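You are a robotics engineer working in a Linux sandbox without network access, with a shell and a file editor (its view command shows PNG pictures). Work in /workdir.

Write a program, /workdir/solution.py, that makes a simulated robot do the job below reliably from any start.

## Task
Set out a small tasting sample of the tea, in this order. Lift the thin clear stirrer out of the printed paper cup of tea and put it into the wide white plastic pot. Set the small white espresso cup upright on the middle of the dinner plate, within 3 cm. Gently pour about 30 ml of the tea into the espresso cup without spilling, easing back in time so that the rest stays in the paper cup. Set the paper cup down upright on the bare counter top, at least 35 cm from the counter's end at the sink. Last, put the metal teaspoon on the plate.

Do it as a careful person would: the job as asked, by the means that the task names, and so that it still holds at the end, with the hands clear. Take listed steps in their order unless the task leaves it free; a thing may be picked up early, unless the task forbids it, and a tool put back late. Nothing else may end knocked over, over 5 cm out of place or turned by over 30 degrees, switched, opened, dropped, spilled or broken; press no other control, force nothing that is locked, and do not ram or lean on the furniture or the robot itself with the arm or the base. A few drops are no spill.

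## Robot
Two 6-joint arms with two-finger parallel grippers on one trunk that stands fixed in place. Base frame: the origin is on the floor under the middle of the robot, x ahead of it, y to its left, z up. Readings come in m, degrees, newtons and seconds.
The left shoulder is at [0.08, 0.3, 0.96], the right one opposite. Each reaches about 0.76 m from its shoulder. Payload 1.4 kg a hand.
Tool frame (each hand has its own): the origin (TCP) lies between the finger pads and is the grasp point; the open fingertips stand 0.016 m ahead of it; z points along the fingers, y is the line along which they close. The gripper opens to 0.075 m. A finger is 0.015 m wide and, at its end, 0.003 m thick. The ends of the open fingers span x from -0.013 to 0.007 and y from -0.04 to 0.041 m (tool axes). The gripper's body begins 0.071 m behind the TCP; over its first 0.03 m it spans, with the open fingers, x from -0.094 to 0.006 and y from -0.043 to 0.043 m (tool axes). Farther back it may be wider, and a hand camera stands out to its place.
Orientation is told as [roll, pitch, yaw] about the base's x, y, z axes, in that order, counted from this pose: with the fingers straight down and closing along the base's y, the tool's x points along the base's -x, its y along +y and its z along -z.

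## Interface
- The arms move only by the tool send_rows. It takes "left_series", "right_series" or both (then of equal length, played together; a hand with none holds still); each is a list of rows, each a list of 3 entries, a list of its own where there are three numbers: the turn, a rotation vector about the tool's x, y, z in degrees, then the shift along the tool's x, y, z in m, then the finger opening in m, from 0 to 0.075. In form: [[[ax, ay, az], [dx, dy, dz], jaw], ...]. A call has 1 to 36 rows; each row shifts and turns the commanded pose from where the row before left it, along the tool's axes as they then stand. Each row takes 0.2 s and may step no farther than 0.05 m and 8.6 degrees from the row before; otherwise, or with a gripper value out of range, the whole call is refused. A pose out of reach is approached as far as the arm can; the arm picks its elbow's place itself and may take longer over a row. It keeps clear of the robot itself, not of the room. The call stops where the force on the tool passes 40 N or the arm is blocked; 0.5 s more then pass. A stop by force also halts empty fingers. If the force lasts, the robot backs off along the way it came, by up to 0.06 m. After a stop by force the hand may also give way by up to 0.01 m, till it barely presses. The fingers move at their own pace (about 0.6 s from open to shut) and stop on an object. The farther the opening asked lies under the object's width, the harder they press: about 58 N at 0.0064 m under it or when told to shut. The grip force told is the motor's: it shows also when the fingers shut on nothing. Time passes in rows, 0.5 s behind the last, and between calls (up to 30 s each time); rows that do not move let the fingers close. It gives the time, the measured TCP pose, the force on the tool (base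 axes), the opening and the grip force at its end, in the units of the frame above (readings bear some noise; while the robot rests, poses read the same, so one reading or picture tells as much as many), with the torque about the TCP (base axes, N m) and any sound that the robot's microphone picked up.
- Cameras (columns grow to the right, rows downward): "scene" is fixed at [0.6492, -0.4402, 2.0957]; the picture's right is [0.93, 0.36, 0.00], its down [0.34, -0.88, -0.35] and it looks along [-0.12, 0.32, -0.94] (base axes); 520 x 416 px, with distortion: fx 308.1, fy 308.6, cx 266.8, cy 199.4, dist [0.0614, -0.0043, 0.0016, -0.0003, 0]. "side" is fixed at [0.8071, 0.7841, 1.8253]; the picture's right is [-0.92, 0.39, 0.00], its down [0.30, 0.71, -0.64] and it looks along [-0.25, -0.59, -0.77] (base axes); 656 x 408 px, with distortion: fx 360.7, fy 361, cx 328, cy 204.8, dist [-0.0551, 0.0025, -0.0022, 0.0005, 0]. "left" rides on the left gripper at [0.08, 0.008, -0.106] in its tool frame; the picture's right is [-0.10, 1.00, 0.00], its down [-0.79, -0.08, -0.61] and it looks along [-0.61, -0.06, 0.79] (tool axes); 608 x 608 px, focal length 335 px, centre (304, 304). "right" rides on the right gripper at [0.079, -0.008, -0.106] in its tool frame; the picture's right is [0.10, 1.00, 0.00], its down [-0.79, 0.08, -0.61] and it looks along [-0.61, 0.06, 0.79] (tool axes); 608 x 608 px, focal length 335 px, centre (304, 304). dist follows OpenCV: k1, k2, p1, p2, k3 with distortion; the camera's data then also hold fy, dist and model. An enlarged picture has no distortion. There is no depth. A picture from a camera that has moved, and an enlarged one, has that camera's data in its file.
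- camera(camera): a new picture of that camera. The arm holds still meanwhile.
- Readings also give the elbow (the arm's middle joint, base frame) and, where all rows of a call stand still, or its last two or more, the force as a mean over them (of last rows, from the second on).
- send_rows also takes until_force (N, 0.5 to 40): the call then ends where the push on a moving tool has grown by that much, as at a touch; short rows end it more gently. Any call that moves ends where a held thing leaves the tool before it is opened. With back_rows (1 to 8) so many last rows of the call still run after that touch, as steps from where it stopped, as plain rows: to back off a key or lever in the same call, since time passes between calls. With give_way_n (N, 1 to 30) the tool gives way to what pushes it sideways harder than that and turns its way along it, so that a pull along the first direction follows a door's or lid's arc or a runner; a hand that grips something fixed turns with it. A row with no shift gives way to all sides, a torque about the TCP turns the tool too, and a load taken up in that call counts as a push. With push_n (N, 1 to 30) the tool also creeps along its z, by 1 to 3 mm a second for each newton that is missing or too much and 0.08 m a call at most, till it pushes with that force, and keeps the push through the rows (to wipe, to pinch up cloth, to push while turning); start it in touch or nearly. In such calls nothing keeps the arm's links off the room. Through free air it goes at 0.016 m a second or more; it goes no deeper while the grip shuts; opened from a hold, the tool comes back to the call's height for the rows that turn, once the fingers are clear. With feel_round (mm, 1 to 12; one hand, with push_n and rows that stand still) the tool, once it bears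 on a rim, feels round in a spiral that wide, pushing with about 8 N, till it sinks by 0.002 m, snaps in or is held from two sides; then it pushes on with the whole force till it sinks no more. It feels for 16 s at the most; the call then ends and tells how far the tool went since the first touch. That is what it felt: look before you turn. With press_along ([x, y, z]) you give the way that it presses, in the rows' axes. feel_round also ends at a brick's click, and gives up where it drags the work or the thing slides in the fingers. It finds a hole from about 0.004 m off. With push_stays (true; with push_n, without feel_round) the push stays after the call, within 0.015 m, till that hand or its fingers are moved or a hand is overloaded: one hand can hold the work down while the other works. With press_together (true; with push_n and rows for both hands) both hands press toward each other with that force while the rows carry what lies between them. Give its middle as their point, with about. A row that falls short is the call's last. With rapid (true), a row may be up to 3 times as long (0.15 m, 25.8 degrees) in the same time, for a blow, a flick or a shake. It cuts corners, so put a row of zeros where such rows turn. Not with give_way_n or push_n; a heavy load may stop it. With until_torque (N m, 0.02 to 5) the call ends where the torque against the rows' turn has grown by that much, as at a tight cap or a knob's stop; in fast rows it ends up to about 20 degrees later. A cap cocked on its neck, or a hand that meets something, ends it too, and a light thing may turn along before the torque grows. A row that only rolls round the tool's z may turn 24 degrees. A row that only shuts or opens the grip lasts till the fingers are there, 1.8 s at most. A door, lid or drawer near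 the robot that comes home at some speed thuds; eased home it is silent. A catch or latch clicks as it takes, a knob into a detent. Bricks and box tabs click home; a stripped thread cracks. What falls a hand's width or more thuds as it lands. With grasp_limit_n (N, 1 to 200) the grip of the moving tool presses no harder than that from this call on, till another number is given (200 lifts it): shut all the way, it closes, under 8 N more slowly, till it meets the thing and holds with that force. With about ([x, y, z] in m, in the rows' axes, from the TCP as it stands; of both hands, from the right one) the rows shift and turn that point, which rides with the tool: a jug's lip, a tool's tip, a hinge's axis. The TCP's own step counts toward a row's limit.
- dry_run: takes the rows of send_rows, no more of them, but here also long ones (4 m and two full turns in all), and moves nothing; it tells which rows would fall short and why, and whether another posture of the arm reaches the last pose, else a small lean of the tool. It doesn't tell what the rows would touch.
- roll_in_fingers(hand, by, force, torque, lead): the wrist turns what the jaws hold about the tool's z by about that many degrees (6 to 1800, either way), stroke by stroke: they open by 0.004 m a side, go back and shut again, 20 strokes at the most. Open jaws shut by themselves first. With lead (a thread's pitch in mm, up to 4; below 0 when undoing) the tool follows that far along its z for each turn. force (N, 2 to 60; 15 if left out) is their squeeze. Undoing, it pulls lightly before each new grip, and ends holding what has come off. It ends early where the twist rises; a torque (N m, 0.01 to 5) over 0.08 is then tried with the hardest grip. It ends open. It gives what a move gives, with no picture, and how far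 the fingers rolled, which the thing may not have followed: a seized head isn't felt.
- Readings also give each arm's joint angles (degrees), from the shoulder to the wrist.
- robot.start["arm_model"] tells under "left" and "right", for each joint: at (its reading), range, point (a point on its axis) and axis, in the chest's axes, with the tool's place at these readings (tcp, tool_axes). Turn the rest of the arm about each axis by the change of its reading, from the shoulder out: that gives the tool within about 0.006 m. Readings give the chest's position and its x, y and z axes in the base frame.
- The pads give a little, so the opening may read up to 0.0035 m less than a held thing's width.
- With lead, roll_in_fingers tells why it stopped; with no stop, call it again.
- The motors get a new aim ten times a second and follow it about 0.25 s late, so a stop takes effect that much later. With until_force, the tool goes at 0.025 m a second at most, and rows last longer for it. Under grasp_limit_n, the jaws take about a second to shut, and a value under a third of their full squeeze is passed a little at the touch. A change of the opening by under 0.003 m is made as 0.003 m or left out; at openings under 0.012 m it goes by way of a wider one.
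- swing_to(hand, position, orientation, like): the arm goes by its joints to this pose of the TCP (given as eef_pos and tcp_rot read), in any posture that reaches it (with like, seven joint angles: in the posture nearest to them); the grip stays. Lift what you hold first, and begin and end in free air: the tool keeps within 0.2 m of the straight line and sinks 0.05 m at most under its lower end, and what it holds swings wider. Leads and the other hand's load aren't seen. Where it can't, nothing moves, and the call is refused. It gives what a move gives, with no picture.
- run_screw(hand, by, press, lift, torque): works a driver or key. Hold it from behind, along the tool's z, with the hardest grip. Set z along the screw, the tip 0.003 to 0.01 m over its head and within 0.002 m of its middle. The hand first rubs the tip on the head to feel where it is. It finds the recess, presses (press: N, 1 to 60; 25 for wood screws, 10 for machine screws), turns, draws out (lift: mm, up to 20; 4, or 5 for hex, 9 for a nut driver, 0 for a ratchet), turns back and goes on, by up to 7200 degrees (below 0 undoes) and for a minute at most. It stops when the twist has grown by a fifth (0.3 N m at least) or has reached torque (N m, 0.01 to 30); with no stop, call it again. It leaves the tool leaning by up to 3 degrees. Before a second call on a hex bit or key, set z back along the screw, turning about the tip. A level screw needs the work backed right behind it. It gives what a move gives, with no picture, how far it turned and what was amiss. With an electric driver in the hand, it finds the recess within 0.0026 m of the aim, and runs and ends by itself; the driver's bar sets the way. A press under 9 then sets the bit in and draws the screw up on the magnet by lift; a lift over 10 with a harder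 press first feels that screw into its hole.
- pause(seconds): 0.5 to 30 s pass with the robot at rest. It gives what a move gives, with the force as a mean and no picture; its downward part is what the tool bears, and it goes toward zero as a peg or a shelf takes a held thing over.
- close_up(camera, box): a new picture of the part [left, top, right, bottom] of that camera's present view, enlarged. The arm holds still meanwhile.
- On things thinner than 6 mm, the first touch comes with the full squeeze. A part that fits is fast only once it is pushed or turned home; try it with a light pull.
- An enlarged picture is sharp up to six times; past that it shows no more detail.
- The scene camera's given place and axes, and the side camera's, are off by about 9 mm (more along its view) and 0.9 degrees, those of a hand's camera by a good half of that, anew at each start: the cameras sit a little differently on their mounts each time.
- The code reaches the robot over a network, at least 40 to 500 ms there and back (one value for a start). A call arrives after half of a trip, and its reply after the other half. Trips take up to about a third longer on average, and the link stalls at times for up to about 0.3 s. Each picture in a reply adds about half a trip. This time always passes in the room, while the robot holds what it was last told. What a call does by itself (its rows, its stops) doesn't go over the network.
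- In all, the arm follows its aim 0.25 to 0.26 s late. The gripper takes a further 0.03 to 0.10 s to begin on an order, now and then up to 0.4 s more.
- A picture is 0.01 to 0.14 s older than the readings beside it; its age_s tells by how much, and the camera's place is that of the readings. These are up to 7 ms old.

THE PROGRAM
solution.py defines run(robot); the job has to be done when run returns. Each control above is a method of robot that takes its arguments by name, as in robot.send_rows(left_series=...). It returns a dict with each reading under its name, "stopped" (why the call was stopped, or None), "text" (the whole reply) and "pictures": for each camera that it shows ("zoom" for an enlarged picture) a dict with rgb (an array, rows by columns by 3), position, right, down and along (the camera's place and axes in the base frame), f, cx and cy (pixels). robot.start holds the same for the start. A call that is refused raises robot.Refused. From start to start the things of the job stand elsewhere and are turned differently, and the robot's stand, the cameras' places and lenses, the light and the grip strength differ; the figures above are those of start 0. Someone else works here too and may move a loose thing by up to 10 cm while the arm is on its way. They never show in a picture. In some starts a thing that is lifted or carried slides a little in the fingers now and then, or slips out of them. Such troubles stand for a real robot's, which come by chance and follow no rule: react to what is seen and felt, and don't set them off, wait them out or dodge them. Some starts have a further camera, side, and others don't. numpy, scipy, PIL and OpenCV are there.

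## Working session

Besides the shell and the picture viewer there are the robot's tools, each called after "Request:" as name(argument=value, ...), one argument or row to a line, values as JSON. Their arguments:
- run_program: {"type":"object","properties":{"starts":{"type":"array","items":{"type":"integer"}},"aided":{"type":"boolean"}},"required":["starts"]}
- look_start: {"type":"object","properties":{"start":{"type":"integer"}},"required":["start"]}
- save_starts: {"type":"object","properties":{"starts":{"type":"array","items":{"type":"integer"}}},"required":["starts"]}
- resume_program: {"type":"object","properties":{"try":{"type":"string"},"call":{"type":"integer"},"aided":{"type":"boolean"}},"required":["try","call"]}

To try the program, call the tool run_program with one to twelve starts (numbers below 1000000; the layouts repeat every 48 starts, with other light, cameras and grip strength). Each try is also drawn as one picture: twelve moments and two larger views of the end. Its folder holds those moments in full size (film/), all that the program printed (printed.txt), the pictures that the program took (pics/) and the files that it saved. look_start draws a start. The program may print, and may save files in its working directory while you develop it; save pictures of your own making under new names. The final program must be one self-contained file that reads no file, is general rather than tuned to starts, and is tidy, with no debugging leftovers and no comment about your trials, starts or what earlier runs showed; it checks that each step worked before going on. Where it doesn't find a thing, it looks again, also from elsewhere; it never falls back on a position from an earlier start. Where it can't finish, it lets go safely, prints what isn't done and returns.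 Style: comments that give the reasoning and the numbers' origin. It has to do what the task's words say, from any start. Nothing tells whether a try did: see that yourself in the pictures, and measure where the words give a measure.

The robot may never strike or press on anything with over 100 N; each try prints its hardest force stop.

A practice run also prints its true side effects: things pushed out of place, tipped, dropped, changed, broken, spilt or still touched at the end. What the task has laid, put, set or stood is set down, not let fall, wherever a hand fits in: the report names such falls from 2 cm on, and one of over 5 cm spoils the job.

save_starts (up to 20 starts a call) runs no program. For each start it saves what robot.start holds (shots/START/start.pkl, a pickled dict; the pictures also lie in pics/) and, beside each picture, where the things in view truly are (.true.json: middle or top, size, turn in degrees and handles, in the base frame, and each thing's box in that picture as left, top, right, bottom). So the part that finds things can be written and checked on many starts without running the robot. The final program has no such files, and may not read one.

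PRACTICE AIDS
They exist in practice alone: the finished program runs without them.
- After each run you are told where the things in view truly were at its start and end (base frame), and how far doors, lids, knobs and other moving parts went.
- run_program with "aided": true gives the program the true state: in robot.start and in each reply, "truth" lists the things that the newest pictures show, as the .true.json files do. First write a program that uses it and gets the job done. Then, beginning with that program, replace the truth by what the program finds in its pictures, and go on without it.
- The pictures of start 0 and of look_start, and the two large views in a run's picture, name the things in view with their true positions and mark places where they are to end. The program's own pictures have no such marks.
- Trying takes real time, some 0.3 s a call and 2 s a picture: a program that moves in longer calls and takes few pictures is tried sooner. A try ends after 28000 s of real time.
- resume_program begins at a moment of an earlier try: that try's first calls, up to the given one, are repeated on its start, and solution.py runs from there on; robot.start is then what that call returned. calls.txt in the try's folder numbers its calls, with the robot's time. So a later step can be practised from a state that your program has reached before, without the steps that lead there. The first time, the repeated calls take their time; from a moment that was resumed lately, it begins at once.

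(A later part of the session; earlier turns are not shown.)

```bash
cd /workdir && cat src/d_survey.py
```

```text
# ---------------------------------------------------------------------------- the survey

def peaks(chart, thing, count):
    """The poses at which the thing's sign best fits a view from straight above."""
    field, parts = edge_field(chart, 1.0), thing.sign()
    level = COUNTER + parts[0][0][:, 2].mean()
    best, best_turn = np.full(field.shape[:2], -1.0), np.zeros(field.shape[:2])
    for angle in thing.turns:
        below_eye, score = rigid(about(2, angle), [*chart.eye[:2], COUNTER]), 1.0
        for part in parts:
            px, normal = pixel_normals(chart, placed(part, below_eye))
            px = (px - chart.centre).round().astype(int)
            half = np.abs(px).max()
            stencil = np.zeros((2 * half + 1, 2 * half + 1, 2), np.float32)
            np.add.at(stencil, (px[:, 1] + half, px[:, 0] + half), doubled(normal) / len(px))
            match = sum(cv2.filter2D(field[..., k], -1, stencil[..., k], borderType=cv2.BORDER_CONSTANT) for k in (0, 1))
            score = score * np.maximum(match, 0) ** (1 / len(parts))
        best_turn[score > best] = angle
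        best = np.maximum(best, score)
    found = []
    for _ in range(count):
        row, column = np.unravel_index(best.argmax(), best.shape)
        x, y, _ = chart.on_level(np.array([column, row]), level)
        found.append((best[row, column], rigid(about(2, best_turn[row, column]), [x, y, COUNTER])))
        cv2.circle(best, (int(column), int(row)), int(0.03 * chart.focal[0] / (chart.eye[2] - level)), -1.0, -1)
    return found


def examine(view, thing, guess):
    """Fits a standing thing to a close-up, within 15 mm of the guess. Returns its pose and the
    share of its edges that were found there."""
    can_turn = len(thing.turns) > 1
    shifts, tries = np.stack(combinations(*[np.arange(-15, 16) * 0.001] * 2, [0]), 1), []
    for angle in np.arange(-6.0, 7, 2) if can_turn else [0.0]:
        turned = guess @ rigid(about(2, angle))
        match = edge_match(view, thing.edges(view.eye, turned), shifts, 1.0)
        tries.append((match.max(), shifted(turned, shifts[match.argmax()])))
    near = max(tries, key=lambda t: t[0])[1]

    def pose_at(x):
        return rigid(near[:3, :3] @ about(2, x[2]), near[:3, 3] + [x[0], x[1], 0])

    own = placed(thing.edges(view.eye, near), np.linalg.inv(near))
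    x, found, *_ = fit(view, lambda x: placed(own, pose_at(x)), np.zeros(3),
                       [0.005, 0.005, 3 if can_turn else 1e-3], (3, 2, 2))
    return pose_at(x), found.mean()


def from_above(views, low, high, pixel):
    """Merges pictures from one eye into a view straight down on a rectangle of the counter."""
    eye = views[0].eye
    x, y = np.meshgrid(np.arange(high[0], low[0], -pixel), np.arange(high[1], low[1], -pixel), indexing="ij")
    ground = np.dstack([x, y, np.full_like(x, COUNTER)])
    colour, weight = 0, 1e-9
    for view in views:
        px = view.project(ground)
        # Each picture fades out toward its border, so that no seam passes for an edge.
        fade = np.clip(np.minimum(px, view.size - 1 - px).min(-1), 0, 30) * (sample(view.clear, px) + 1e-6)
        colour, weight = colour + sample(view.rgb, px) * fade[..., None], weight + fade
    chart = View({"rgb": (colour / weight[..., None]).astype(np.float32), "position": eye, "right": [0, -1, 0],
                  "down": [-1, 0, 0], "along": -UP, "f": (eye[2] - COUNTER) / pixel,
                  "cx": (high[1] - eye[1]) / pixel + 0.5, "cy": (high[0] - eye[0]) / pixel + 0.5})
    chart.clear = cv2.erode((weight > 0.5).astype(np.float32), np.ones((7, 7)))
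    chart.ground = ground
    return chart


def counter_edges(chart, plate):
    """The x of the counter's front edge and the y of its end at the sink."""
    xs, ys = chart.ground[:, 0, 0], chart.ground[0, :, 1]
    # The end is the first dark gap to the right of the plate; a median along it passes over the things.
    rows = np.abs(xs - plate.place[0] + 0.08) < 0.2
    light = np.ma.median(np.ma.array(chart.lab[rows, :, 0], mask=chart.clear[rows] < 1), axis=0).filled(0)
    beside = ys < plate.place[1] - plate.radius - 0.01
    dark = beside & (light < 0.62 * np.median(light[beside][:40]))
    end = ys[dark.argmax() if dark.any() else -1]
    # The front is the first long straight edge between the plate and the robot.
    columns = (ys > end + 0.03) & (ys < end + 0.75)
    crosswise = -edge_field(chart, 1.2)[:, columns, 0]
    crosswise = cv2.dilate(crosswise, np.ones((3, 1))).sum(1) / (chart.clear[:, columns].sum(1) + 20)
    line = (xs < plate.place[0] - plate.radius - 0.01) & (crosswise > 0.45)
    return xs[line.argmax() if line.any() else -1], end


def bare_room(chart, front, end):
    """For each point of the chart, the radius of plain steel-grey counter around it."""
    lab = cv2.GaussianBlur(chart.lab, (0, 0), 1.2)
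    slope = np.sqrt(sum((cv2.Sobel(lab, -1, dx, 1 - dx, scale=1 / 8) ** 2).sum(2) for dx in (0, 1)))
    x, y = chart.ground[..., 0], chart.ground[..., 1]
    on_top = (x > front) & (y > end) & (chart.clear > 0)
    grey = np.median(lab[on_top & (x < front + 0.3) & (y < end + 0.7)], axis=0)
    # Stains and glare change by under 2 Lab units a pixel, the edges of things by more.
    plain = on_top & (slope < 2) & (np.linalg.norm((lab - grey)[..., 1:], axis=-1) < 10)
    room = cv2.distanceTransform(np.pad(plain, 1).astype(np.uint8), cv2.DIST_L2, 5)[1:-1, 1:-1] * (x[0, 0] - x[1, 0])
    # Plain patches on other things are cut off from the largest one, which is the counter.
    _, patch = cv2.connectedComponents((room > 0.01).astype(np.uint8))
    return room * (patch == np.bincount(patch[patch > 0], minlength=2).argmax())


def tea_level(view, vessel):
    """Height of the tea's edge on the inner wall, or None if the vessel shows no tea."""
    levels = np.arange(vessel.floor + 0.001, vessel.height - 0.008, 0.0002)[:, None, None]
    out = heading(np.arange(0, 360, 3.0))
    edge = vessel.place + vessel.inside(levels) * out + levels * UP
    shows = vessel.shows(edge, view.eye) * sample(view.clear, view.project(edge))
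    tea, wet, dry, wall = ((sample(view.lab, view.project(edge + side * out)) * shows[..., None]).sum(1)
                           / (shows.sum(1)[:, None] + 10) + 1e-6 for side in (-0.005, -0.0008, 0.0008, 0.002))
    # Shade darkens the wall too, but only tea is redder than it: by 0.25 or more in a / L, shade by 0.04.
    darkening = (dry - wet)[:, 0] * (tea[:, 1] / tea[:, 0] - wall[:, 1] / wall[:, 0] > 0.1)
    return levels[darkening.argmax()].item() if darkening.max() > 4 else None


def leaning_stirrer(view, vessel):
    """The likeliest pose of a stirrer with its foot on the vessel's floor and its shaft on the
    rim, and over how many millimetres the picture bears that out."""
    field, lengths = edge_field(view, 0.8), np.arange(0.012, Stirrer.length + 0.012, 0.003)
    pixel = np.linalg.norm(vessel.place - view.eye) / view.focal[0]

    def weigh(lean, askew, back):
        foot = vessel.place + 0.006 * UP - (back * (vessel.inside(0.006) - 0.003))[:, None] * heading(lean + askew)
        axis = unit(vessel.place + vessel.height * UP + (vessel.inside(vessel.height) - 0.003) * heading(lean) - foot)
        points = foot[:, None] + lengths[:, None] * axis[:, None]
        px = view.project(points)
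        step = (px[:, -1:] - px[:, :1]) / (len(lengths) - 1)
        normal = unit(step[..., ::-1] * [1, -1])
        # It looks 2 to 6 mm wide as it is twisted, and both its edges have to show. Past its top they have to end.
        weight = vessel.shows(points, view.eye) * np.where(lengths < Stirrer.length, 1, -0.5)
        evidence = -np.inf
        for half in np.array([0.0011, 0.0017, 0.0024, 0.0031]) / pixel:
            edges = np.minimum(*((sample(field, px + side * normal) * doubled(normal)).sum(-1) for side in (half, -half)))
            evidence = np.maximum(evidence, ((np.maximum(edges, 0) - 0.15) * weight).sum(1))
        evidence = evidence * np.linalg.norm(step[:, 0], axis=1) * pixel * 1000
        slant = np.degrees(np.arccos(axis[:, 2]))
        # Mostly it slides right across; that settles what one picture leaves open.
        return evidence - 2 * (1 - back) - 2 * (askew / 30) ** 2, foot, bearing(axis), slant

    coarse = np.array(combinations(np.arange(0, 360, 1.5), np.arange(-48, 49, 4), [1, 0.6, 0.2, -0.3]))
    likely = coarse[:, np.argsort(-weigh(*coarse)[0])[:40]]
    nudges = np.array(combinations([-0.5, 0, 0.5], [-1.4, 0, 1.4], [-0.13, 0, 0.1]))
    evidence, foot, lean, slant = weigh(*(likely[:, :, None] + nudges[:, None]).reshape(3, -1))
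    best = evidence.argmax()
    return rigid(about(2, lean[best]) @ about(1, slant[best]), foot[best]), evidence[best]


def handle_bearing(view, cup):
    """Which way the espresso cup's handle points."""
    angles = np.arange(0, 360, 2.0)
    handles = band(placed(cup.handle, rigid(about(2, angles), cup.place)), 0.0033, view.eye)
    rim = carry(cup.pose, circle(cup.radius, cup.height, 24)[0])
    return angles[agreement(view, edge_field(view.without(rim, rim=1), 0.8), handles).mean(1).argmax()]


class Overhead:
    """The scene camera. What it shows is the map; each arm finds its own place in that map."""

    def __init__(self, cell):
        self.cell = cell
        self.lens = View(cell.robot.start["pictures"]["scene"])
        self.correction = None   # of its given place, once gauged

    def prepared(self, picture):
        view = View(picture) if self.correction is None else View(picture).moved(self.correction)
        for arm in self.cell.arms:
            for *middle, radius in arm.balls(arm.pose, arm.jaw, arm.grip):
                size = view.focal[0] * (radius + 0.004) / np.linalg.norm(middle - view.eye)
                cv2.circle(view.clear, view.project(np.array(middle)).round().astype(int).tolist(), int(size), 0, -1)
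        return view

    def enlarge(self, middle, zoom):
        reply = self.cell.call("close_up", camera="scene", box=self.lens.box(middle, zoom))
        return self.prepared(reply["pictures"]["zoom"])

    def close_up(self, place, across=0.2):
        """The sharpest picture that shows this much around the place."""
        span = self.lens.focal[0] * across / np.linalg.norm(place - self.lens.eye)
        return self.enlarge(self.lens.project(place), min(6.0, self.lens.size[1] / span))

    def chart(self):
        """All that the arms can reach, from one plain picture."""
        view = self.prepared(self.cell.call("camera", camera="scene")["pictures"]["scene"])
        return from_above([view], (0.15, -1.0), (1.0, 0.8), 0.0025)

    def fine_chart(self, low, high, pixel=0.0011):
        """A rectangle of the counter, pieced together from as many enlargements as it takes."""
        ground = np.stack(combinations(*np.linspace(low, high, 25).T, [COUNTER]), 1)
        px = self.lens.project(ground)
        px = px[((px > 0) & (px < self.lens.size)).all(1)]
        zoom = np.clip((self.lens.eye[2] - COUNTER) / self.lens.focal[0] / pixel, 1, 6)
        counts = np.ceil(np.ptp(px, axis=0) / (0.9 * self.lens.size / zoom))
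        cell_size = np.ptp(px, axis=0) / counts + 1e-6
        tiles = np.unique((px - px.min(0)) // cell_size, axis=0)
        return from_above([self.enlarge(px.min(0) + (t + 0.5) * cell_size, zoom) for t in tiles], low, high, pixel)

    def gauge(self, plate, guess):
        """The camera's given height is off by up to 3 cm; the size of the plate, if it is at the guess, tells."""
        view = self.close_up(guess[:3, 3], 0.3)
        points, along = plate.edges(view.eye, guess)
        ray = (guess[:3, 3] - view.eye) / (guess[:3, 3] - view.eye)[2]
        moves = np.array([[1, 0, 0], [0, 1, 0], ray])
        tries = np.stack(combinations(*[np.arange(-8, 9) * 0.0015] * 2, np.arange(-5, 6) * 0.01), 1)
        start = tries[edge_match(view, (points, along), tries @ moves, 1.2).argmax()]
        x, found, *_ = fit(view, lambda x: (points + x @ moves, along), start, [0.01, 0.01, 0.03], (3, 2, 2))
        if found.mean() > 0.7:
            self.correction = rigid(place=-x[2] * ray)
```

```bash
cd /workdir && cat src/e_plan.py
```

```text
# ---------------------------------------------------------------------------- the map and the planner

class Cell:
    """The robot, the map of the counter, and ways through it."""

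    def __init__(self, robot):
        self.robot, self.readings = robot, robot.start
        self.misreading = Misreading()
        self.arms = [Arm(self, "right"), Arm(self, "left")]
        self.overhead = Overhead(self)
        self.plate, self.pot, self.cup, self.espresso = Plate(), Pot(), PaperCup(), EspressoCup()
        self.spoon, self.stirrer = Spoon(), Stirrer()
        self.front, self.end = 0.0, -9.0   # the counter's edges, once seen
        self.bare = None                   # rows of x, y and the radius of bare counter there

    def call(self, control, **arguments):
        reply = getattr(self.robot, control)(**arguments)
        if "left_eef_pos" in reply:
            self.readings = reply
        return reply

    def holder(self, thing):
        return next((arm for arm in self.arms if arm.load is thing), None)

    def standing(self):
        things = self.plate, self.pot, self.cup, self.espresso, self.spoon, self.stirrer
        return [t for t in things if t.pose is not None and not self.holder(t)]

    def landmarks(self):
        return [t for t in self.standing() if t.seen and t not in (self.spoon, self.stirrer)]

    # -- weighing poses

    def in_the_way(self, arm):
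        """The other arm's balls, if it has a load; an empty one is parked."""
        return [ball for other in self.arms if other is not arm and other.load is not None
                for ball in other.balls(other.pose, other.jaw, other.grip)]

    def gap(self, arm, balls, skip=None):
        """The least distance of each set of this arm's balls from the counter and what stands or is held over it."""
        x, y, z, r = np.moveaxis(balls, -1, 0)
        # Past the counter's end come the sink's rim, 5 cm higher, and farther on a pan 15 cm high.
        floor = COUNTER + np.interp(self.end - y, [0.02, 0.05, 0.13, 0.17], [0, 0.06, 0.06, 0.17]) * (x + r > self.front)
        if self.plate.pose is not None:
            floor = np.maximum(floor, self.plate.surface(balls[..., :3], 0.7 * r))
        gaps = z - r - floor + 0.012 * ((r > 0.0015) & (r < 0.005))   # the fingertips may touch down
        posts = [post for t in self.standing() if t is not skip for post in t.posts()]
        posts += [(*ball[:2], ball[3] + 0.03, ball[2] + ball[3] + 0.03) for ball in self.in_the_way(arm)]
        for px, py, radius, top in posts:
            beside = np.maximum(np.hypot(x - px, y - py) - radius, 0)
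            gaps = np.minimum(gaps, np.hypot(beside, np.maximum(z - top, 0)) - r)
        return gaps.min(-1)

    def strain(self, arm, tools, opening, skip=None, grips=None, load=None):
        """A cost for each row of tool poses (... x k x 4 x 4): infinite where one is out of reach or
        collides, about 1 where it only just works, near 0 with 25 mm or degrees to spare."""
        joints, slack = arm.solve(tools)
        cost, reached = np.full(slack.shape[:-1], np.inf), slack.min(-1) > 1
        if reached.any():
            grips = None if grips is None else np.broadcast_to(grips, tools.shape)[reached]
            gap = self.gap(arm, arm.balls(tools[reached], opening, grips, load), skip).min(-1)
            bent = ((joints[reached][..., 4:] - [90, 0]) / 140) ** 2   # a straight wrist errs least
            cost[reached] = (np.exp(-slack[reached].min(-1) / 12) + np.where(gap > 0, np.exp(-gap / 0.006), np.inf)
                             + bent.sum(-1).max(-1))
        return cost

    def access(self, arm, thing, tools, opening, rise):
        """The cost of coming and going at these grasps with open fingers, and of lifting from them."""
        back, up = thing.approach
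        ways = [backed(tools, share * back, share * up) for share in (0, 0.5, 1)] + [backed(tools, 0, rise)]
        return self.strain(arm, np.stack(ways, -3), opening, thing)

    def placing(self, thing, poses, costs, rise):
        """A function that weighs setting the thing down at each of the poses, for an arm and its grips."""
        def weigh(arm, grips):
            return costs[:, None] + self.access(arm, thing, poses[:, None] @ np.linalg.inv(grips), thing.parting, rise)

        return weigh

    def best_grasp(self, thing, weigh, rise):
        """The cost, arm, tool pose and grip that best suit both taking the thing and what `weigh` has to follow."""
        tools, grips, costs = thing.grasps()
        best = np.inf, None, None, None
        for arm in self.arms:
            cost = costs + self.access(arm, thing, tools, thing.opening, rise)
            able = np.isfinite(cost)
            if able.any():
                distinct, which = np.unique(grips[able].round(6), axis=0, return_inverse=True)
                cost[able] += weigh(arm, distinct).min(0)[which.ravel()]
                k = cost.argmin()
                best = min(best, (cost[k], arm, tools[k], grips[k]), key=lambda plan: plan[0])
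        return best

    def bare_spots(self, room):
        """Places with this much bare counter around them that are clear of the things as they now stand."""
        spots = self.bare[self.bare[:, 2] > room]
        for thing in self.standing():
            reach = 0.07 if thing is self.spoon else thing.radius
            spots = spots[np.linalg.norm(spots[:, :2] - thing.place[:2], axis=1) > reach + room]
        spots = spots[spots[:, 0] < self.plate.place[0]]   # farther back the tall clutter begins
        return np.c_[spots[:, :2], np.full(len(spots), COUNTER)], 0.5 * np.exp((room - spots[:, 2]) / 0.015)

    def stopovers(self, thing, weigh, rise):
        """Poses on the counter, each with the cost of taking the thing anew there and finishing."""
        spots, crowded = self.bare_spots(0.075 if thing is self.spoon else 0.055)
        near = np.argsort(np.linalg.norm(spots - (thing.place + self.plate.place) / 2, axis=1))[:150:3]
        k, angle = combinations(near, np.arange(0, 360, 15))
        poses, (_, grips, costs) = rigid(about(2, angle), spots[k.astype(int)]), thing.grasps()
        onward = np.full(len(poses), np.inf)
        for arm in self.arms:
            finish = costs + weigh(arm, grips).min(0)
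            good = [g for g in np.argsort(finish)[:6] if np.isfinite(finish[g])]
            if good:
                taking = self.placing(thing, poses, crowded[k.astype(int)], rise)(arm, grips[good])
                onward = np.minimum(onward, (taking + finish[good]).min(1))
        return poses[np.isfinite(onward)], onward[np.isfinite(onward)]

    # -- travelling

    def travel(self, arm, goal):
        """Takes the lowest way to the goal that keeps 25 mm from everything, as far as its ends allow."""
        start, ways = arm.pose, []
        for lift, pull in zip(*combinations([0, 0.025, 0.05, 0.09, 0.14, 0.2, 0.28], [0, 0.06, 0.12])):
            top = min(start[2, 3], goal[2, 3]) + lift
            a, b = (shifted(p, max(top - p[2, 3], 0) * UP - pull * (top > p[2, 3]) * heading(arm.azimuth_of(p[:3, 3])))
                    for p in (start, goal))
            for across in (arm.around, arm.by_joints):
                path = np.concatenate([straight(start, a, 5)[:-1], across(a, b, 24), straight(b, goal, 5)[1:]])
                joints, slack = arm.solve(path)
                if slack.min() < min(2, slack[0], slack[-1]) - 0.01 or np.abs(np.diff(joints, axis=0)).max() > 30:
                    continue
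                if isinstance(arm.load, Vessel) and tilt_of(path @ arm.grip).max() > tilt_of(start @ arm.grip) + 12:
                    continue
                gap = self.gap(arm, arm.balls(path, arm.jaw, arm.grip))
                allowed = [gap[k] + 0.25 * np.linalg.norm(path[:, :3, 3] - path[k, :3, 3], axis=1) for k in (0, -1)]
                ways.append(((gap - np.minimum(np.minimum(*allowed), 0.025)).min(), path))
            if ways and max(way[0] for way in ways) > -0.004:
                break
        spare, path = max(ways, key=lambda way: min(way[0], -0.004), default=(-1, None))
        if spare < -0.018:
            raise Trouble(f"no clear way for the {arm.side} arm")
        arm.go(path, *((0.12, 25) if isinstance(arm.load, Vessel) else (0.2, 38)))

    def vantage(self, arm, tool, back, up):
        """A pose with room around it, as nearly as can be this far back and up from the tool pose."""
        less, more = combinations([0, 0.02, 0.04, 0.07, 0.1], [-0.03, -0.015, 0, 0.02, 0.04, 0.07])
        poses = backed(tool, (back - less)[:, None], (up + more)[:, None])
        cost = self.strain(arm, poses[:, None], arm.jaw, grips=arm.grip) + 4 * np.hypot(less, more)
        return poses[cost.argmin()]

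    def rest(self, arm):
        """Raises an empty hand over the things and swings it out to its side, off the counter."""
        parked = arm.facing(-70.0 * arm.sign, 0.33, COUNTER + 0.23, 65)
        if np.linalg.norm(arm.pose[:3, 3] - parked[:3, 3]) > 0.05:
            if arm.pose[2, 3] < COUNTER + 0.13:
                arm.slide(self.vantage(arm, arm.pose, 0.01, COUNTER + 0.15 - arm.pose[2, 3]), 0.15)
            arm.jaw = OPEN
            self.travel(arm, parked)

    def step_aside(self, arm, thing, margin):
        """Takes a loaded hand, over the counter, out of the lines in which the scene camera and the other hand see the thing."""
        swing, inward = combinations(np.arange(-50, 51, 5.0), np.arange(-0.04, 0.33, 0.02))
        table = rigid(about(2, swing), arm.root) @ rigid(place=-arm.root)
        poses = table @ shifted(arm.pose, 0.01 * UP - inward[:, None] * heading(arm.azimuth_of(arm.pose[:3, 3])))
        other = next(other for other in self.arms if other is not arm)
        sights = [self.overhead.lens.eye - thing.place] + [other.root + UP - thing.place] * (arm.load is self.cup)
        balls = arm.balls(poses, arm.jaw, arm.grip)
        clear = np.min([np.linalg.norm(np.cross(balls[..., :3] - thing.place, unit(sight)), axis=-1) - balls[..., 3]
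                        for sight in sights], axis=(0, 2))
        cost = (self.strain(arm, poses[:, None], arm.jaw, grips=arm.grip) + (poses[:, 0, 3] < self.front + 0.05)
                + 60 * np.maximum(thing.radius + margin - clear, 0)
                + 2 * np.linalg.norm(poses[:, :3, 3] - arm.pose[:3, 3], axis=1))
        self.travel(arm, poses[cost.argmin()])

    # -- finding things

    def confirm(self, thing, guess, view=None):
        """Whether the thing stands about at the guess; if so, the map takes over all that is seen of it."""
        if thing is self.plate and self.overhead.correction is None:
            self.overhead.gauge(thing, guess)
        if thing is not self.plate and self.plate.seen:
            guess = rigid(guess[:3, :3], [*guess[:2, 3], self.plate.surface(guess[:3, 3])])
        view = view or self.overhead.close_up(guess[:3, 3] + 0.03 * UP, 2 * thing.radius + 0.06)
        pose, share = examine(view, thing, guess)
        self.note("examine", None, view, thing.edges(view.eye, pose), thing, share, pose)  # DEBUG
        if share < max(thing.sure, 0.48):
            return False
        thing.pose, thing.view = pose, view
        if thing is self.espresso:
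            thing.pose = rigid(about(2, handle_bearing(view, thing)), thing.place)
        return True

    def search(self, thing, thorough):
        """Looks for the thing all over the counter: in a plain picture, in enlargements, then through the hands."""
        def found_in(chart, view=None):
            others = [t for t in self.landmarks() if t not in (thing, self.plate)]
            for score, guess in peaks(chart, thing, 6):
                free = all(np.linalg.norm((guess[:3, 3] - t.place)[:2]) > t.radius for t in others)
                self.note("peak", None, chart, None, thing, score, guess)  # DEBUG
                if score > 0.25 and free and self.confirm(thing, guess, view):
                    return True
            return False

        if thing is not self.spoon and found_in(self.overhead.chart()):   # the spoon is too thin for that chart
            return True
        if thing is self.plate or not self.plate.seen:
            return found_in(self.overhead.fine_chart((0.25, -0.8), (0.95, 0.6), 0.002))
        low, high = (self.front - 0.03, self.end - 0.03), (self.plate.place[0] + 0.15, self.end + 0.55)
        farther = (low[0], high[1] - 0.15), (high[0], high[1] + 0.35)
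        if any(found_in(self.overhead.fine_chart(*part)) for part in ((low, high), farther)):
            return True
        for arm, side in [(arm, side) for arm in self.arms for side in (0.6, 0.15) if thorough]:
            self.calibrate(arm)
            self.travel(arm, arm.facing(arm.azimuth_of(np.array([0.55, -side * arm.sign, 0])), 0.33, COUNTER + 0.27, 62))
            view = arm.picture()
            arm.sight(view)
            view = arm.past_fingers(view)
            self.rest(arm)
            if found_in(from_above([view], low, farther[1], 0.0011), view):
                return True
        return False

    def locate(self, things, thorough=True):
        """Brings the map up to date on these things: first where they were, and failing that anywhere."""
        for thing in things:
            thing.seen = thing.pose is not None and self.confirm(thing, thing.pose)
        for thing in things:
            thing.seen = thing.seen or self.search(thing, thorough)

    def lookout(self, arm, place):
        """The cost and tool pose from which the hand's camera best looks down on the place, at about 52 degrees.
        For a far place the hand has to roll, which brings the camera up from under it."""
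        aside, radius, height, pitch, roll = combinations(
            np.arange(-20, 21, 5), np.arange(0.3, 0.76, 0.04), np.arange(0.2, 0.5, 0.04), np.arange(0, 81, 10),
            [-100, -70, 0, 70, 100])
        tools = arm.facing(arm.azimuth_of(place) + aside, radius[:, None], COUNTER + height[:, None], pitch)
        tools = tools @ rigid(about(2, roll))
        back = unit(carry(tools, CAMERA[None])[:, 0] - place)
        right, down, along = CAMERA_AXES @ np.einsum("nji,nj->in", tools[:, :3, :3], -back)
        slope = np.degrees(np.arcsin(back[:, 2]))
        # The picture reaches to 0.9, and its lower half shows the fingers. Farther back the tall clutter begins.
        good = (np.abs(right) < 0.65 * along) & (np.abs(down + 0.35 * along) < 0.3 * along)
        good &= (np.abs(slope - 52) < 11) & (tools[:, 0, 3] < self.front + 0.3)
        for *middle, size in self.in_the_way(arm):
            good &= np.linalg.norm(np.cross(middle - place, back), axis=1) > size + 0.04
        cost = np.full(len(tools), np.inf)
        cost[good] = self.strain(arm, tools[good, None], OPEN) + ((slope[good] - 52) / 12) ** 2 + height[good]
        return cost.min(), arm, tools[cost.argmin()]

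    def look_into(self, vessel):
        """A close-up of the vessel from aslant, through an empty hand, and the vessel as it lies in it; or None."""
        mouth = vessel.place + (vessel.height - 0.02) * UP
        cost, arm, tool = min((self.lookout(arm, mouth) for arm in self.arms if arm.load is None), key=lambda t: t[0])
        if np.isinf(cost):
            return None
        self.note("lookout", arm, None, None, vessel, (cost, *tool[:3, 3], np.degrees(np.arcsin(unit(carry(tool, CAMERA[None])[0] - mouth)[2])), arm.solve(tool)[0][5]), None)  # DEBUG
        self.travel(arm, tool)
        view, seen, share = arm.picture(), copy.copy(vessel), 0
        if arm.sight(view):
            view = arm.past_fingers(view)
            zoom = np.linalg.norm(mouth - view.eye) / view.focal[0] / 0.0004   # the shapes are true to 0.5 mm
            seen.view = arm.past_fingers(arm.picture(view.box(view.project(mouth), zoom)))
            seen.pose, share = examine(seen.view, vessel, vessel.pose)
            self.note("examine", None, seen.view, seen.edges(seen.view.eye), vessel, share, seen.pose)  # DEBUG
        self.rest(arm)
        return seen if share > vessel.sure else None

    def calibrate(self, arm):
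        """The arm's first look: from high up, at all the things. Its readings may be 6 degrees off, the map 3 cm."""
        if arm.calibrated:
            return
        middle = np.mean([t.place for t in self.landmarks()], axis=0)
        for aside, pitch in ((0, 48), (15, 40), (-15, 56)):
            arm.jaw = OPEN
            self.travel(arm, arm.facing(arm.azimuth_of(middle) + aside, 0.36, COUNTER + 0.25, pitch))
            with suppress(Trouble):
                if arm.sight(arm.picture()):
                    return
        raise Trouble(f"the {arm.side} hand's camera does not find the things")
```

```bash
cd /workdir && cat src/f_job.py; cat src/z_debug.py
```

```text
# ---------------------------------------------------------------------------- the job
SAMPLE = 30.0     # millilitres
RISE = 0.04       # things travel this high: over the plate's 24 mm border, and no higher

Stage = namedtuple("Stage", "way command grip")   # of the pour, at its deepest tilt


class Job(Cell):
    """The steps. Each has a test on the map; the first step whose test fails is the next to be
    done, and the map is renewed after every attempt. So a slip or a moved thing just leads to
    another attempt from the state that is then seen."""

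    def __init__(self, robot):
        super().__init__(robot)
        self.tea = None          # millilitres in all,
        self.sample = 0.0        # and of them in the espresso cup
        self.unread = False      # whether tea may have flowed since that was read
        self.last_stage = None   # of the pour, while the paper cup stays in the same hand
        self.steps = [
            ("put the stirrer into the pot", lambda: self.stirrer.vessel is self.pot, self.move_stirrer),
            ("set the espresso cup on the plate", lambda: self.on_plate(self.espresso, 0.02), self.move_espresso),
            ("pour the sample", lambda: self.sample > SAMPLE - 4, self.pour),
            ("set the paper cup down", self.cup_is_away, self.move_cup),
            ("put the teaspoon on the plate", lambda: self.on_plate(self.spoon, 0.09), self.move_spoon)]

    def on_plate(self, thing, within):
        return (thing.seen and self.plate.seen and not self.holder(thing)
                and np.linalg.norm((thing.place - self.plate.place)[:2]) < within)

    def cup_is_away(self):
        return (self.cup.seen and not self.holder(self.cup) and not self.on_plate(self.cup, 0.14)
                and self.cup.place[1] - self.cup.radius > self.end + 0.35)

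    def undone(self):
        return [(name, action) for name, done, action in self.steps if not done()]

    def work(self):
        self.first_survey()
        attempts = {}
        while self.undone():
            name, action = self.undone()[0]
            attempts[name] = attempts.get(name, 0) + 1
            if attempts[name] > 5:
                raise Trouble(f"five attempts to {name} have failed")
            self.stage = name  # DEBUG
            try:
                action()
            except Trouble as trouble:
                print(f"While trying to {name}: {trouble}.")
                self.recover()
            self.survey()

    # -- keeping the map

    def stand_clear(self):
        for arm in self.arms:
            if arm.load is None:
                self.rest(arm)

    def first_survey(self):
        self.stand_clear()
        self.locate([self.plate])
        self.need(self.plate)
        self.front, self.end = counter_edges(self.overhead.chart(), self.plate)
        self.survey()
        self.calibrate(self.arms[0])

    def survey(self):
        """Clears the scene camera's view and looks at everything; with a load in hand, only at where it is to go."""
        loaded = next((arm for arm in self.arms if arm.load is not None), None)
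        self.stand_clear()
        if loaded is not None:
            goals = {self.stirrer: [self.pot], self.espresso: [self.plate]}.get(loaded.load, [self.plate, self.espresso])
            self.step_aside(loaded, goals[0], 0.03)
            self.locate(goals, thorough=False)
            if not all(goal.seen for goal in goals):
                self.park_load()
                return self.survey()
        else:
            self.locate([self.plate, self.pot, self.cup, self.espresso, self.spoon])
            chart = self.overhead.chart()
            room = bare_room(chart, self.front, self.end)
            self.bare = np.dstack([chart.ground[..., :2], room])[::8, ::8].reshape(-1, 3)
            self.find_stirrer()
        if self.unread and self.espresso.seen:
            self.sample, self.unread = self.contents(self.espresso), False
        self.note("map", None, None, None, None, None, None)  # DEBUG

    def contents(self, vessel):
        """Millilitres of tea in a standing vessel. A view from aslant tells the level best; the
        scene camera's from above also shows a little tea on the floor."""
        for seen in filter(None, (self.look_into(vessel), vessel)):
            level = tea_level(seen.view, seen)
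            self.note("level", None, seen.view, level and placed(circle(seen.inside(level), level, 60), rigid(place=seen.place)), seen, (level or 0, level and vessel.holds(level) or 0, seen is vessel), None)  # DEBUG
            if level and seen is not vessel: self.note("overhead level", None, None, None, None, vessel.holds(tea_level(vessel.view, vessel) or 0.003), None)  # DEBUG
            if level:
                return vessel.holds(level)
        return 0.0

    def find_stirrer(self):
        self.stirrer.pose, self.stirrer.vessel, best = None, None, 6.0
        for vessel in [v for v in (self.cup, self.pot) if v.seen]:
            pose, match = leaning_stirrer(vessel.view, vessel)
            self.note("stirrer", None, vessel.view, (carry(pose, self.stirrer.hull), None), vessel, match, pose)  # DEBUG
            if match > best:
                self.stirrer.pose, self.stirrer.vessel, best = pose, vessel, match
        self.stirrer.seen = self.stirrer.pose is not None

    @staticmethod
    def need(*things):
        for thing in things:
            if not thing.seen:
                raise Trouble(f"the {thing.name} is nowhere to be seen")

    def aim(self, arm, *things):
        """Looks through the hand: at the grip, at the thing that the hand is to meet, and at what stands next to it."""
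        view = arm.picture()
        if isinstance(arm.load, Vessel):
            arm.check_grip(view)
        if things:
            shares = arm.sight(view, things[0])
            moved = [t for t in things if not shares or shares.get(t, 1) < 0.2]
            if moved:
                self.misreading.widen()
                raise Trouble(f"the {moved[0].name} is no longer where it was")

    # -- taking and setting down

    def take(self, thing, arm, grasp, grip, rise):
        """Looks from above, from close by and from the grasp itself, for the thing may be moved meanwhile."""
        if arm is None:
            raise Trouble(f"neither arm can reach the {thing.name} and take it on")
        landmark = thing.vessel if thing is self.stirrer else thing
        self.calibrate(arm)
        arm.jaw, ready = thing.opening, backed(grasp, *thing.approach)
        self.travel(arm, self.vantage(arm, ready, 0.04, 0.03 if thing is self.stirrer else 0.06))
        self.aim(arm, landmark)
        arm.slide(ready)
        arm.exit = thing.approach
        if thing is self.spoon:   # from so close its reflections may drown its edges; the first look then has to do
            arm.sight(arm.picture(), thing)
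            arm.settle(ready, 0.004, 2)
            arm.touch_down(grasp)
        else:
            self.aim(arm, landmark)
            arm.settle(ready, 0.005, 1)
            arm.slide(grasp, 0.06)
            self.aim(arm, landmark)
            arm.settle(grasp, 0.0025, 2)
        arm.set_jaw(thing.shut, grasp_limit_n=thing.squeeze)
        # The thing stays as it stood, but for being centred between the pads.
        arm.load, arm.grip = thing, np.linalg.inv(arm.pose) @ grasp @ grip
        arm.grip[1, 3] = grip[1, 3]
        if not arm.holding():
            raise Trouble(f"the fingers have missed the {thing.name}")
        arm.slide(shifted(arm.pose, rise * UP), 0.06)
        arm.exit = None
        if isinstance(thing, Vessel):
            self.aim(arm)

    def put(self, arm, poses, costs, rise, *landmarks):
        """Sets the load down at the best of the poses, feeling for the surface, and lets go."""
        thing = arm.load

        def best_tool():
            cost = self.placing(thing, poses, costs, rise)(arm, arm.grip[None])[:, 0]
            if not np.isfinite(cost).any():
                raise Trouble(f"the {thing.name} cannot be set down as it is held")
            return poses[cost.argmin()] @ np.linalg.inv(arm.grip)

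        if landmarks:
            self.travel(arm, self.vantage(arm, best_tool(), 0.12 if thing is self.stirrer else 0.07, rise + 0.01))
            self.aim(arm, *landmarks)
        self.travel(arm, shifted(best_tool(), rise * UP))
        if thing is not self.stirrer:   # from over the pot, the camera looks past it
            self.aim(arm, *landmarks)
        tool = best_tool()
        arm.settle(shifted(tool, rise * UP), 0.005, 2)
        if thing is self.stirrer:   # too light to be felt
            arm.slide(tool, 0.06)
            arm.settle(tool, 0.003, 2)
        else:
            arm.touch_down(tool)
        held = arm.pose @ arm.grip
        thing.pose = held if thing is self.stirrer else rigid(about(2, bearing(held[:3, 0])), held[:3, 3])
        arm.exit = thing.approach
        self.release(arm)

    def release(self, arm):
        if arm.load is not None:
            opening, arm.load, arm.grip = arm.load.parting, None, None
            arm.set_jaw(opening)
        if arm.exit:
            way, arm.exit = arm.exit, None
            arm.slide(backed(arm.pose, *way), 0.06)

    def recover(self):
        """After trouble, a hand keeps a load that it still feels; an empty one opens and backs out."""
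        for arm in self.arms:
            if arm.load is None or not arm.holding():
                self.release(arm)
            else:
                arm.exit = None
                arm.slide(shifted(arm.pose, 0.03 * UP), 0.05)

    def park_load(self, keep=None):
        """Sets down on bare counter whatever a hand holds, other than `keep`."""
        for arm in [arm for arm in self.arms if arm.load not in (None, keep)]:
            if arm.load is self.stirrer:
                self.put(arm, *self.stirrer_poses(), self.pot.height + 0.012)
            elif arm.load is self.cup:
                self.put(arm, *self.cup_poses(arm), RISE)
            else:
                spots, crowded = self.bare_spots(0.06)
                k, angle = combinations(np.arange(0, len(spots), 3), np.arange(0, 360, 20))
                self.put(arm, rigid(about(2, angle), spots[k.astype(int)]), crowded[k.astype(int)], RISE)

    def move(self, thing, poses, costs, *landmarks):
        """Takes a thing from the counter to one of the poses. Where no one grasp suits both ends,
        it is set down halfway, to be taken anew in the next attempt."""
        self.need(thing, *landmarks)
        self.park_load(keep=thing)
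        weigh, arm = self.placing(thing, poses, costs, RISE), self.holder(thing)
        if arm is None:
            cost, *plan = self.best_grasp(thing, weigh, RISE)
            if cost > 2.5:
                halfway = self.stopovers(thing, weigh, RISE)
                if len(halfway[0]):
                    detour, *first_leg = self.best_grasp(thing, self.placing(thing, *halfway, RISE), RISE)
                    if detour < cost + 0.5:
                        plan, (poses, costs), landmarks = first_leg, halfway, ()
            self.note("plan", plan[0], None, None, thing, cost, plan[1])  # DEBUG
            self.take(thing, *plan, RISE)
        elif not np.isfinite(weigh(arm, arm.grip[None])).any():
            self.park_load()
            return
        self.put(self.holder(thing), poses, costs, RISE, *landmarks)

    # -- the five steps

    def stirrer_poses(self):
        """Its foot 4 mm over the pot's floor and off to one side, slanting, so that it has little way to the rim."""
        lean, slant, spin = combinations(np.arange(0, 360, 15), [25, 35, 45], np.arange(-120, 121, 15))
        foot = self.pot.place + (self.pot.floor + 0.004) * UP - 0.018 * heading(lean)
        return rigid(about(2, lean) @ about(1, slant) @ about(2, spin), foot), (45 - slant) / 80

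    def move_stirrer(self):
        self.need(self.pot, self.stirrer)
        self.park_load(keep=self.stirrer)
        poses, over_pot = self.stirrer_poses(), self.pot.height + 0.012
        if not self.holder(self.stirrer):
            over_cup = self.cup.height + 0.012
            cost, *plan = self.best_grasp(self.stirrer, self.placing(self.stirrer, *poses, over_pot), over_cup)
            self.note("plan", plan[0], None, None, self.stirrer, cost, plan[1])  # DEBUG
            self.take(self.stirrer, *plan, over_cup)
        self.put(self.holder(self.stirrer), *poses, over_pot, self.pot)

    def move_espresso(self):
        """To the plate's middle, or at full stretch up to 12 mm short of it."""
        angle, short = combinations(np.arange(0, 360, 6), [0, 0.006, 0.012])
        toward_robot = unit(self.plate.place * [-1, 0, 0])
        places = self.plate.place + self.plate.floor * UP + short[:, None] * toward_robot
        self.move(self.espresso, rigid(about(2, angle), places), 40 * short, self.plate)

    def pouring(self, tilt, toward, lip):
        """The paper cup's pose when tilted that way, over the point of its rim that lies `lip` degrees from its x.

        A brisk stream falls straight, but a thin one clings to the wall and drops off up to 25 mm
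        behind the lip. So from 45 degrees on the lip is 13 mm past the espresso cup's axis, and
        just so high that the wall clears the near rim by 20 mm, of which the arm's sag takes up
        to 8. Upright, the cup waits beside it at travelling height.
        """
        cup, tilt = self.cup, np.asarray(tilt, float)
        taper = np.degrees(np.arctan2(*(cup.profile[1] - cup.profile[0])))
        drop = (self.espresso.radius + 0.013) / np.tan(np.radians(np.maximum(tilt, 45) + taper))
        low, waiting = self.espresso.height + 0.02 + drop, np.clip(1 - tilt / 45, 0, 1)
        height, past = low + waiting * (RISE + cup.height - self.plate.floor - low), 0.013 - 0.067 * waiting
        axes = about(2, toward) @ about(1, tilt) @ about(2, -lip)
        spout = self.espresso.place + height[..., None] * UP + past[..., None] * heading(toward)
        return rigid(axes, spout - (axes @ (cup.radius * heading(lip) + cup.height * UP)[..., None])[..., 0])

    def pour(self):
        """One stage of the pour: tilts to an angle, waits till the flow has died down and eases back.

        A degree is worth 4 ml, and the tilt is known to 3 degrees only. So the first stage aims
        short, the survey reads what it gave, and the next goes on from the same angle of the hand.
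        """
        cup = self.cup
        self.need(self.plate, self.espresso, cup)
        self.park_load(keep=cup)
        if not self.holder(cup):
            # Unseen, take it for well filled: then the stages can only fall short.
            self.tea, self.last_stage = (self.contents(cup) or cup.holds(0.7 * cup.height)) + self.sample, None

        def tilt_for(sample):
            return cup.tilt_that_leaves(max(self.tea - sample, 5))

        onset, final = tilt_for(self.sample), tilt_for(SAMPLE)
        # The stream misses the lower finger by 20 mm at 65 degrees from straight ahead; nearer
        # the front needs steeper fingers, which reach less far.
        toward, lip = combinations(np.arange(0, 360, 7.5), np.outer([1, -1], [55, 60, 65, 70, 75, 80]).ravel())
        poses = self.pouring(np.array([0, onset / 2, onset - 7, final + 2]), toward[:, None], lip[:, None])

        def weigh(arm, grips):
            tools = poses[:, None] @ np.linalg.inv(grips)[:, None]
            return self.strain(arm, tools, cup.shut, cup, grips[:, None], cup) + ((np.abs(lip[:, None]) - 55) / 28) ** 2

        if not self.holder(cup):
            cost, *plan = self.best_grasp(cup, weigh, RISE)
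            self.note("plan", plan[0], None, None, cup, cost, plan[1])  # DEBUG
            self.take(cup, *plan, RISE)
        arm = self.holder(cup)
        cost = weigh(arm, arm.grip[None])[:, 0]
        if not np.isfinite(cost).any():
            self.park_load()
            raise Trouble("the paper cup cannot be tilted as it is held")
        if self.last_stage and not np.isfinite(cost[self.last_stage.way]):
            self.last_stage = None
        way = self.last_stage.way if self.last_stage else cost.argmin()

        def tools(*tilts):
            return self.pouring(tilts, toward[way], lip[way]) @ np.linalg.inv(arm.grip)

        def tip(to, spin):
            tilts = np.linspace(tilt_of(arm.pose @ arm.grip), to, 6)[1:]
            arm.go(np.concatenate([arm.pose[None], tools(*tilts)]), 0.08, spin)

        self.note("pour", arm, None, None, cup, (self.tea, onset, final, toward[way], lip[way], cost.min()), None)  # DEBUG
        self.travel(arm, tools(0)[0])
        self.aim(arm, self.plate, self.espresso)
        try:
            tip(onset - 7, 14)
            self.aim(arm, self.plate, self.espresso)
            error, wanted = 0.0, SAMPLE - 0.45 * (SAMPLE - self.sample)
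            if self.last_stage and turn_between(self.last_stage.grip, arm.grip) < 3:   # else the cup has slid
                error = tilt_of(arm.from_readings(self.last_stage.command) @ arm.grip) - onset
                wanted = SAMPLE if self.sample > 3 else wanted   # with no flow yet, the error may be larger still
            self.unread = True
            tip(tilt_for(wanted) + error, 5)
            self.last_stage = Stage(way, arm.command, arm.grip)
            self.note("tilt", arm, None, None, cup, (wanted, error, tilt_for(wanted) + error, tilt_of(arm.pose @ arm.grip)), None)  # DEBUG
            self.call("pause", seconds=2.5)
        finally:
            if arm.holding():
                tip(min(tilt_of(arm.pose @ arm.grip), onset - 10), 10)
                tip(0, 18)

    def cup_poses(self, arm):
        """On bare counter with its whole rim 40 cm from the end, out of the way of the spoon's trip."""
        spots, crowded = self.bare_spots(0.045)
        far = spots[:, 1] - self.cup.radius > self.end + 0.39
        spots, costs = spots[far], crowded[far] + np.linalg.norm(spots[far] - arm.pose[:3, 3], axis=1)
        lane = self.plate.place - np.arange(0.1, 0.35, 0.05)[:, None] * heading(arm.azimuth_of(self.plate.place))
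        lane = np.vstack([lane] + [self.spoon.place] * self.spoon.seen)
        costs += 8 * np.maximum(0.16 - np.linalg.norm(spots[:, None] - lane, axis=-1).min(1), 0)
        k, aside = combinations(np.arange(len(spots)), [-25, 0, 25])
        k = k.astype(int)
        return rigid(about(2, arm.azimuth_of(spots[k]) + aside), spots[k]), costs[k]

    def move_cup(self):
        self.need(self.cup)
        self.park_load(keep=self.cup)
        if not self.holder(self.cup):
            def weigh(arm, grips):
                return self.placing(self.cup, *self.cup_poses(arm), RISE)(arm, grips)

            self.take(self.cup, *self.best_grasp(self.cup, weigh, RISE)[1:], RISE)
        self.park_load()

    def move_spoon(self):
        """Beside the espresso cup, wholly inside the plate's edge, with its ends on the slope of the border."""
        angle, beside, along = combinations(np.arange(0, 360, 7.5), [-0.07, -0.062, -0.055, 0.055, 0.062, 0.07],
                                            [-0.028, -0.014, 0, 0.014, 0.028])
        poses = rigid(about(2, angle), self.plate.place + beside[:, None] * heading(angle + 90) + along[:, None] * heading(angle))
        hulls = carry(poses, self.spoon.hull)
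        poses = shifted(poses, (self.plate.surface(hulls) - hulls[..., 2]).max(1)[:, None] * UP)
        out = np.linalg.norm((hulls - self.plate.place)[..., :2], axis=-1).max(1)
        posts = np.array(self.espresso.posts())
        gap = (np.linalg.norm(hulls[:, :, None, :2] - posts[:, :2], axis=-1) - posts[:, 2]).min((1, 2))
        fits = (gap > 0.008) & (out < self.plate.radius - 0.005)
        costs = np.exp(-gap / 0.008) + 15 * (out - 0.09)
        self.move(self.spoon, poses[fits], costs[fits], self.plate, self.espresso)


def run(robot):
    job = Job(robot)
    try:
        job.work()
    except (Trouble, robot.Refused) as trouble:
        print(f"Giving up: {trouble}.")
        for wind_up in (job.recover, job.park_load, job.stand_clear):
            try:
                wind_up()
            except (Trouble, robot.Refused) as trouble:
                print(f"While letting go: {trouble}.")
    for name, _ in job.undone():
        print(f"Not done: {name}.")
    if not job.undone():
        print(f"All done; the sample reads {job.sample:.0f} ml.")


import pickle, time, traceback
np.set_printoptions(suppress=True, linewidth=200)
_call = Cell.call
LOG = []
T0 = time.time()
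def call(s, name, **kw):
    r = _call(s, name, **kw)
    tag = getattr(s, 'stage', 'start')
    LOG.append((name, {k: v for k, v in kw.items() if 'series' not in k}, {k: v for k, v in r.items() if k != 'text'} if name != 'send_rows' else {'text': r['text']}, {k: v for k, v in s.readings.items() if k not in ('pictures', 'text')}, tag))
    if name == 'send_rows':
        h = 'right' if 'right_series' in kw else 'left'; a = s.arms[h == 'left']
        out('%d t=%.1f' % (len(LOG) - 1, r['time_s']), h[0], len(kw[h + '_series']), a.pose[:3, 3].round(4), r[h + '_tcp_rot'], 'F', r[h + '_contact_force'], 'w', r[h + '_gripper_width'], r[h + '_gripper_force'],
            *[l for l in r['text'].split('\n') if l and not l.startswith(('left_', 'right_', 'chest', 'time')) and 'joints allow' not in l], r['stopped'] or '')
    return r
LINES = []
def out(*a): LINES.append(' '.join(map(str, a)))
def both(*a): out(*a); _print(*a)
_print = print
print = both
def note(s, kind, arm, view, outline, thing, share, T):
    n = len(LOG) - 1
    if view is not None and outline is not None:
        im = view.rgb[:, :, ::-1].astype(np.uint8).copy(); im[view.clear < .5] //= 2
        for u in view.project(outline[0]): cv2.circle(im, (int(u[0] * 16), int(u[1] * 16)), 12, (0, 255, 0), -1, cv2.LINE_AA, 4)
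        cv2.imwrite('dbg_%03d_%s_%s.jpg' % (n, kind, thing.name.split()[0]), im)
    if kind == 'sight':
        out('  %d sight' % n, thing.name, 'ok' if share[0] else 'FAIL', {t.name.split()[0]: round(float(v), 2) for t, v in share[1].items()}, 'z %.1f' % np.linalg.norm(share[2][:6]), 'change', ((T[:3, 3] - arm.pose[:3, 3]) * 1000).round(1), np.degrees(rotvec_of(T[:3, :3] @ arm.pose[:3, :3].T)).round(1), 'off', ((T[:3, 3] - arm.reading()[:3, 3]) * 1000).round())
    elif kind == 'grip': out('  %d grip' % n, thing.name, round(share, 2), (T[:3, 3] * 1000).round(1), np.degrees(rotvec_of(T[:3, :3])).round(1))
    elif kind in ('examine', 'peak'):
        out('  %d' % n, kind, thing.name, round(float(share), 2), T[:3, 3].round(4), bearing(T[:3, 0]).round())
        if kind == 'peak' and thing.name == 'teaspoon': cv2.imwrite('chart_%03d.png' % n, view.rgb[:, :, ::-1].astype(np.uint8))
    elif kind == 'stirrer': out('  %d stirrer in' % n, thing.name, round(float(share), 2), 'lean', bearing(T[:3, 2]).round(), tilt_of(T).round())
    elif kind == 'plan':
        if T is not None: out('  plan', thing.name, arm.side, round(share, 2), 'az', bearing(T[:3, 2]).round(), 'pitch', (tilt_of(T) - 90).round())
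    elif kind == 'map': dump(s, 'state_%03d.pkl' % len(LOG)); out('  map tea', s.tea and round(s.tea, 1), 'sample', round(s.sample, 1), 'handle', s.espresso.pose is not None and bearing(s.espresso.pose[:3, 0]).round(), 'front/end %.3f %.3f' % (s.front, s.end), 'real %.0f' % (time.time() - T0))
    else: out('  %d ' % n + kind, np.round(share, 4 if kind == 'level' else 2))
def dump(s, name):
    keep = s.robot, s.steps, s.readings
    s.robot = s.steps = None; s.readings = {k: v for k, v in s.readings.items() if k != 'pictures'}
    labs = [(t.view, t.view.lab, t.view.clear) for t in (s.plate, s.pot, s.cup, s.espresso, s.spoon) if t.view is not None]
    for v, _, c in labs: v.lab, v.clear = None, np.packbits(c > .5, axis=1)
    pickle.dump(s, open(name, 'wb')); s.robot, s.steps, s.readings = keep
    for v, l, c in labs: v.lab, v.clear = l, c
import sys, types
if __name__ != 'solution':
    _m = sys.modules['solution'] = types.ModuleType('solution')
    for _n, _c in list(globals().items()):
        if isinstance(_c, type) and _c.__module__ == __name__: _c.__module__ = 'solution'; setattr(_m, _n, _c)
class Unp(pickle.Unpickler):
    def find_class(s, m, n): return globals()[n] if n in globals() and not m.startswith(('numpy', 'builtins', 'collections')) else super().find_class(m, n)
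def restore(robot, name):
    import types
    old = Unp(open(name, 'rb')).load(); old.robot = robot
    for v in {id(t.view): t.view for t in (old.plate, old.pot, old.cup, old.espresso, old.spoon) if t.view is not None}.values():
        v.clear = np.unpackbits(v.clear, axis=1)[:, :v.rgb.shape[1]].astype(np.float32)
        v.lab = cv2.GaussianBlur(cv2.cvtColor(v.rgb.astype(np.float32) / 255, cv2.COLOR_RGB2Lab), (0, 0), 0.8)
    d = dict(old.__dict__); init = Cell.__init__; Cell.__init__ = lambda *a: None
    Job.__init__(old, robot); Cell.__init__ = init; d.pop('steps'); old.__dict__.update(d)
    return old
Cell.call, Cell.note = call, note
_run = run
def run(robot):
    try: _run(robot)
    except Exception: both(traceback.format_exc())
    finally:
        open('trace.txt', 'w').write('\n'.join(LINES) + '\n')
        for e in LOG:
            for p in e[2].get('pictures', {}).values(): p['rgb'] = cv2.imencode('.png', p['rgb'])[1]
        pickle.dump(LOG, open('log.pkl', 'wb'))
```

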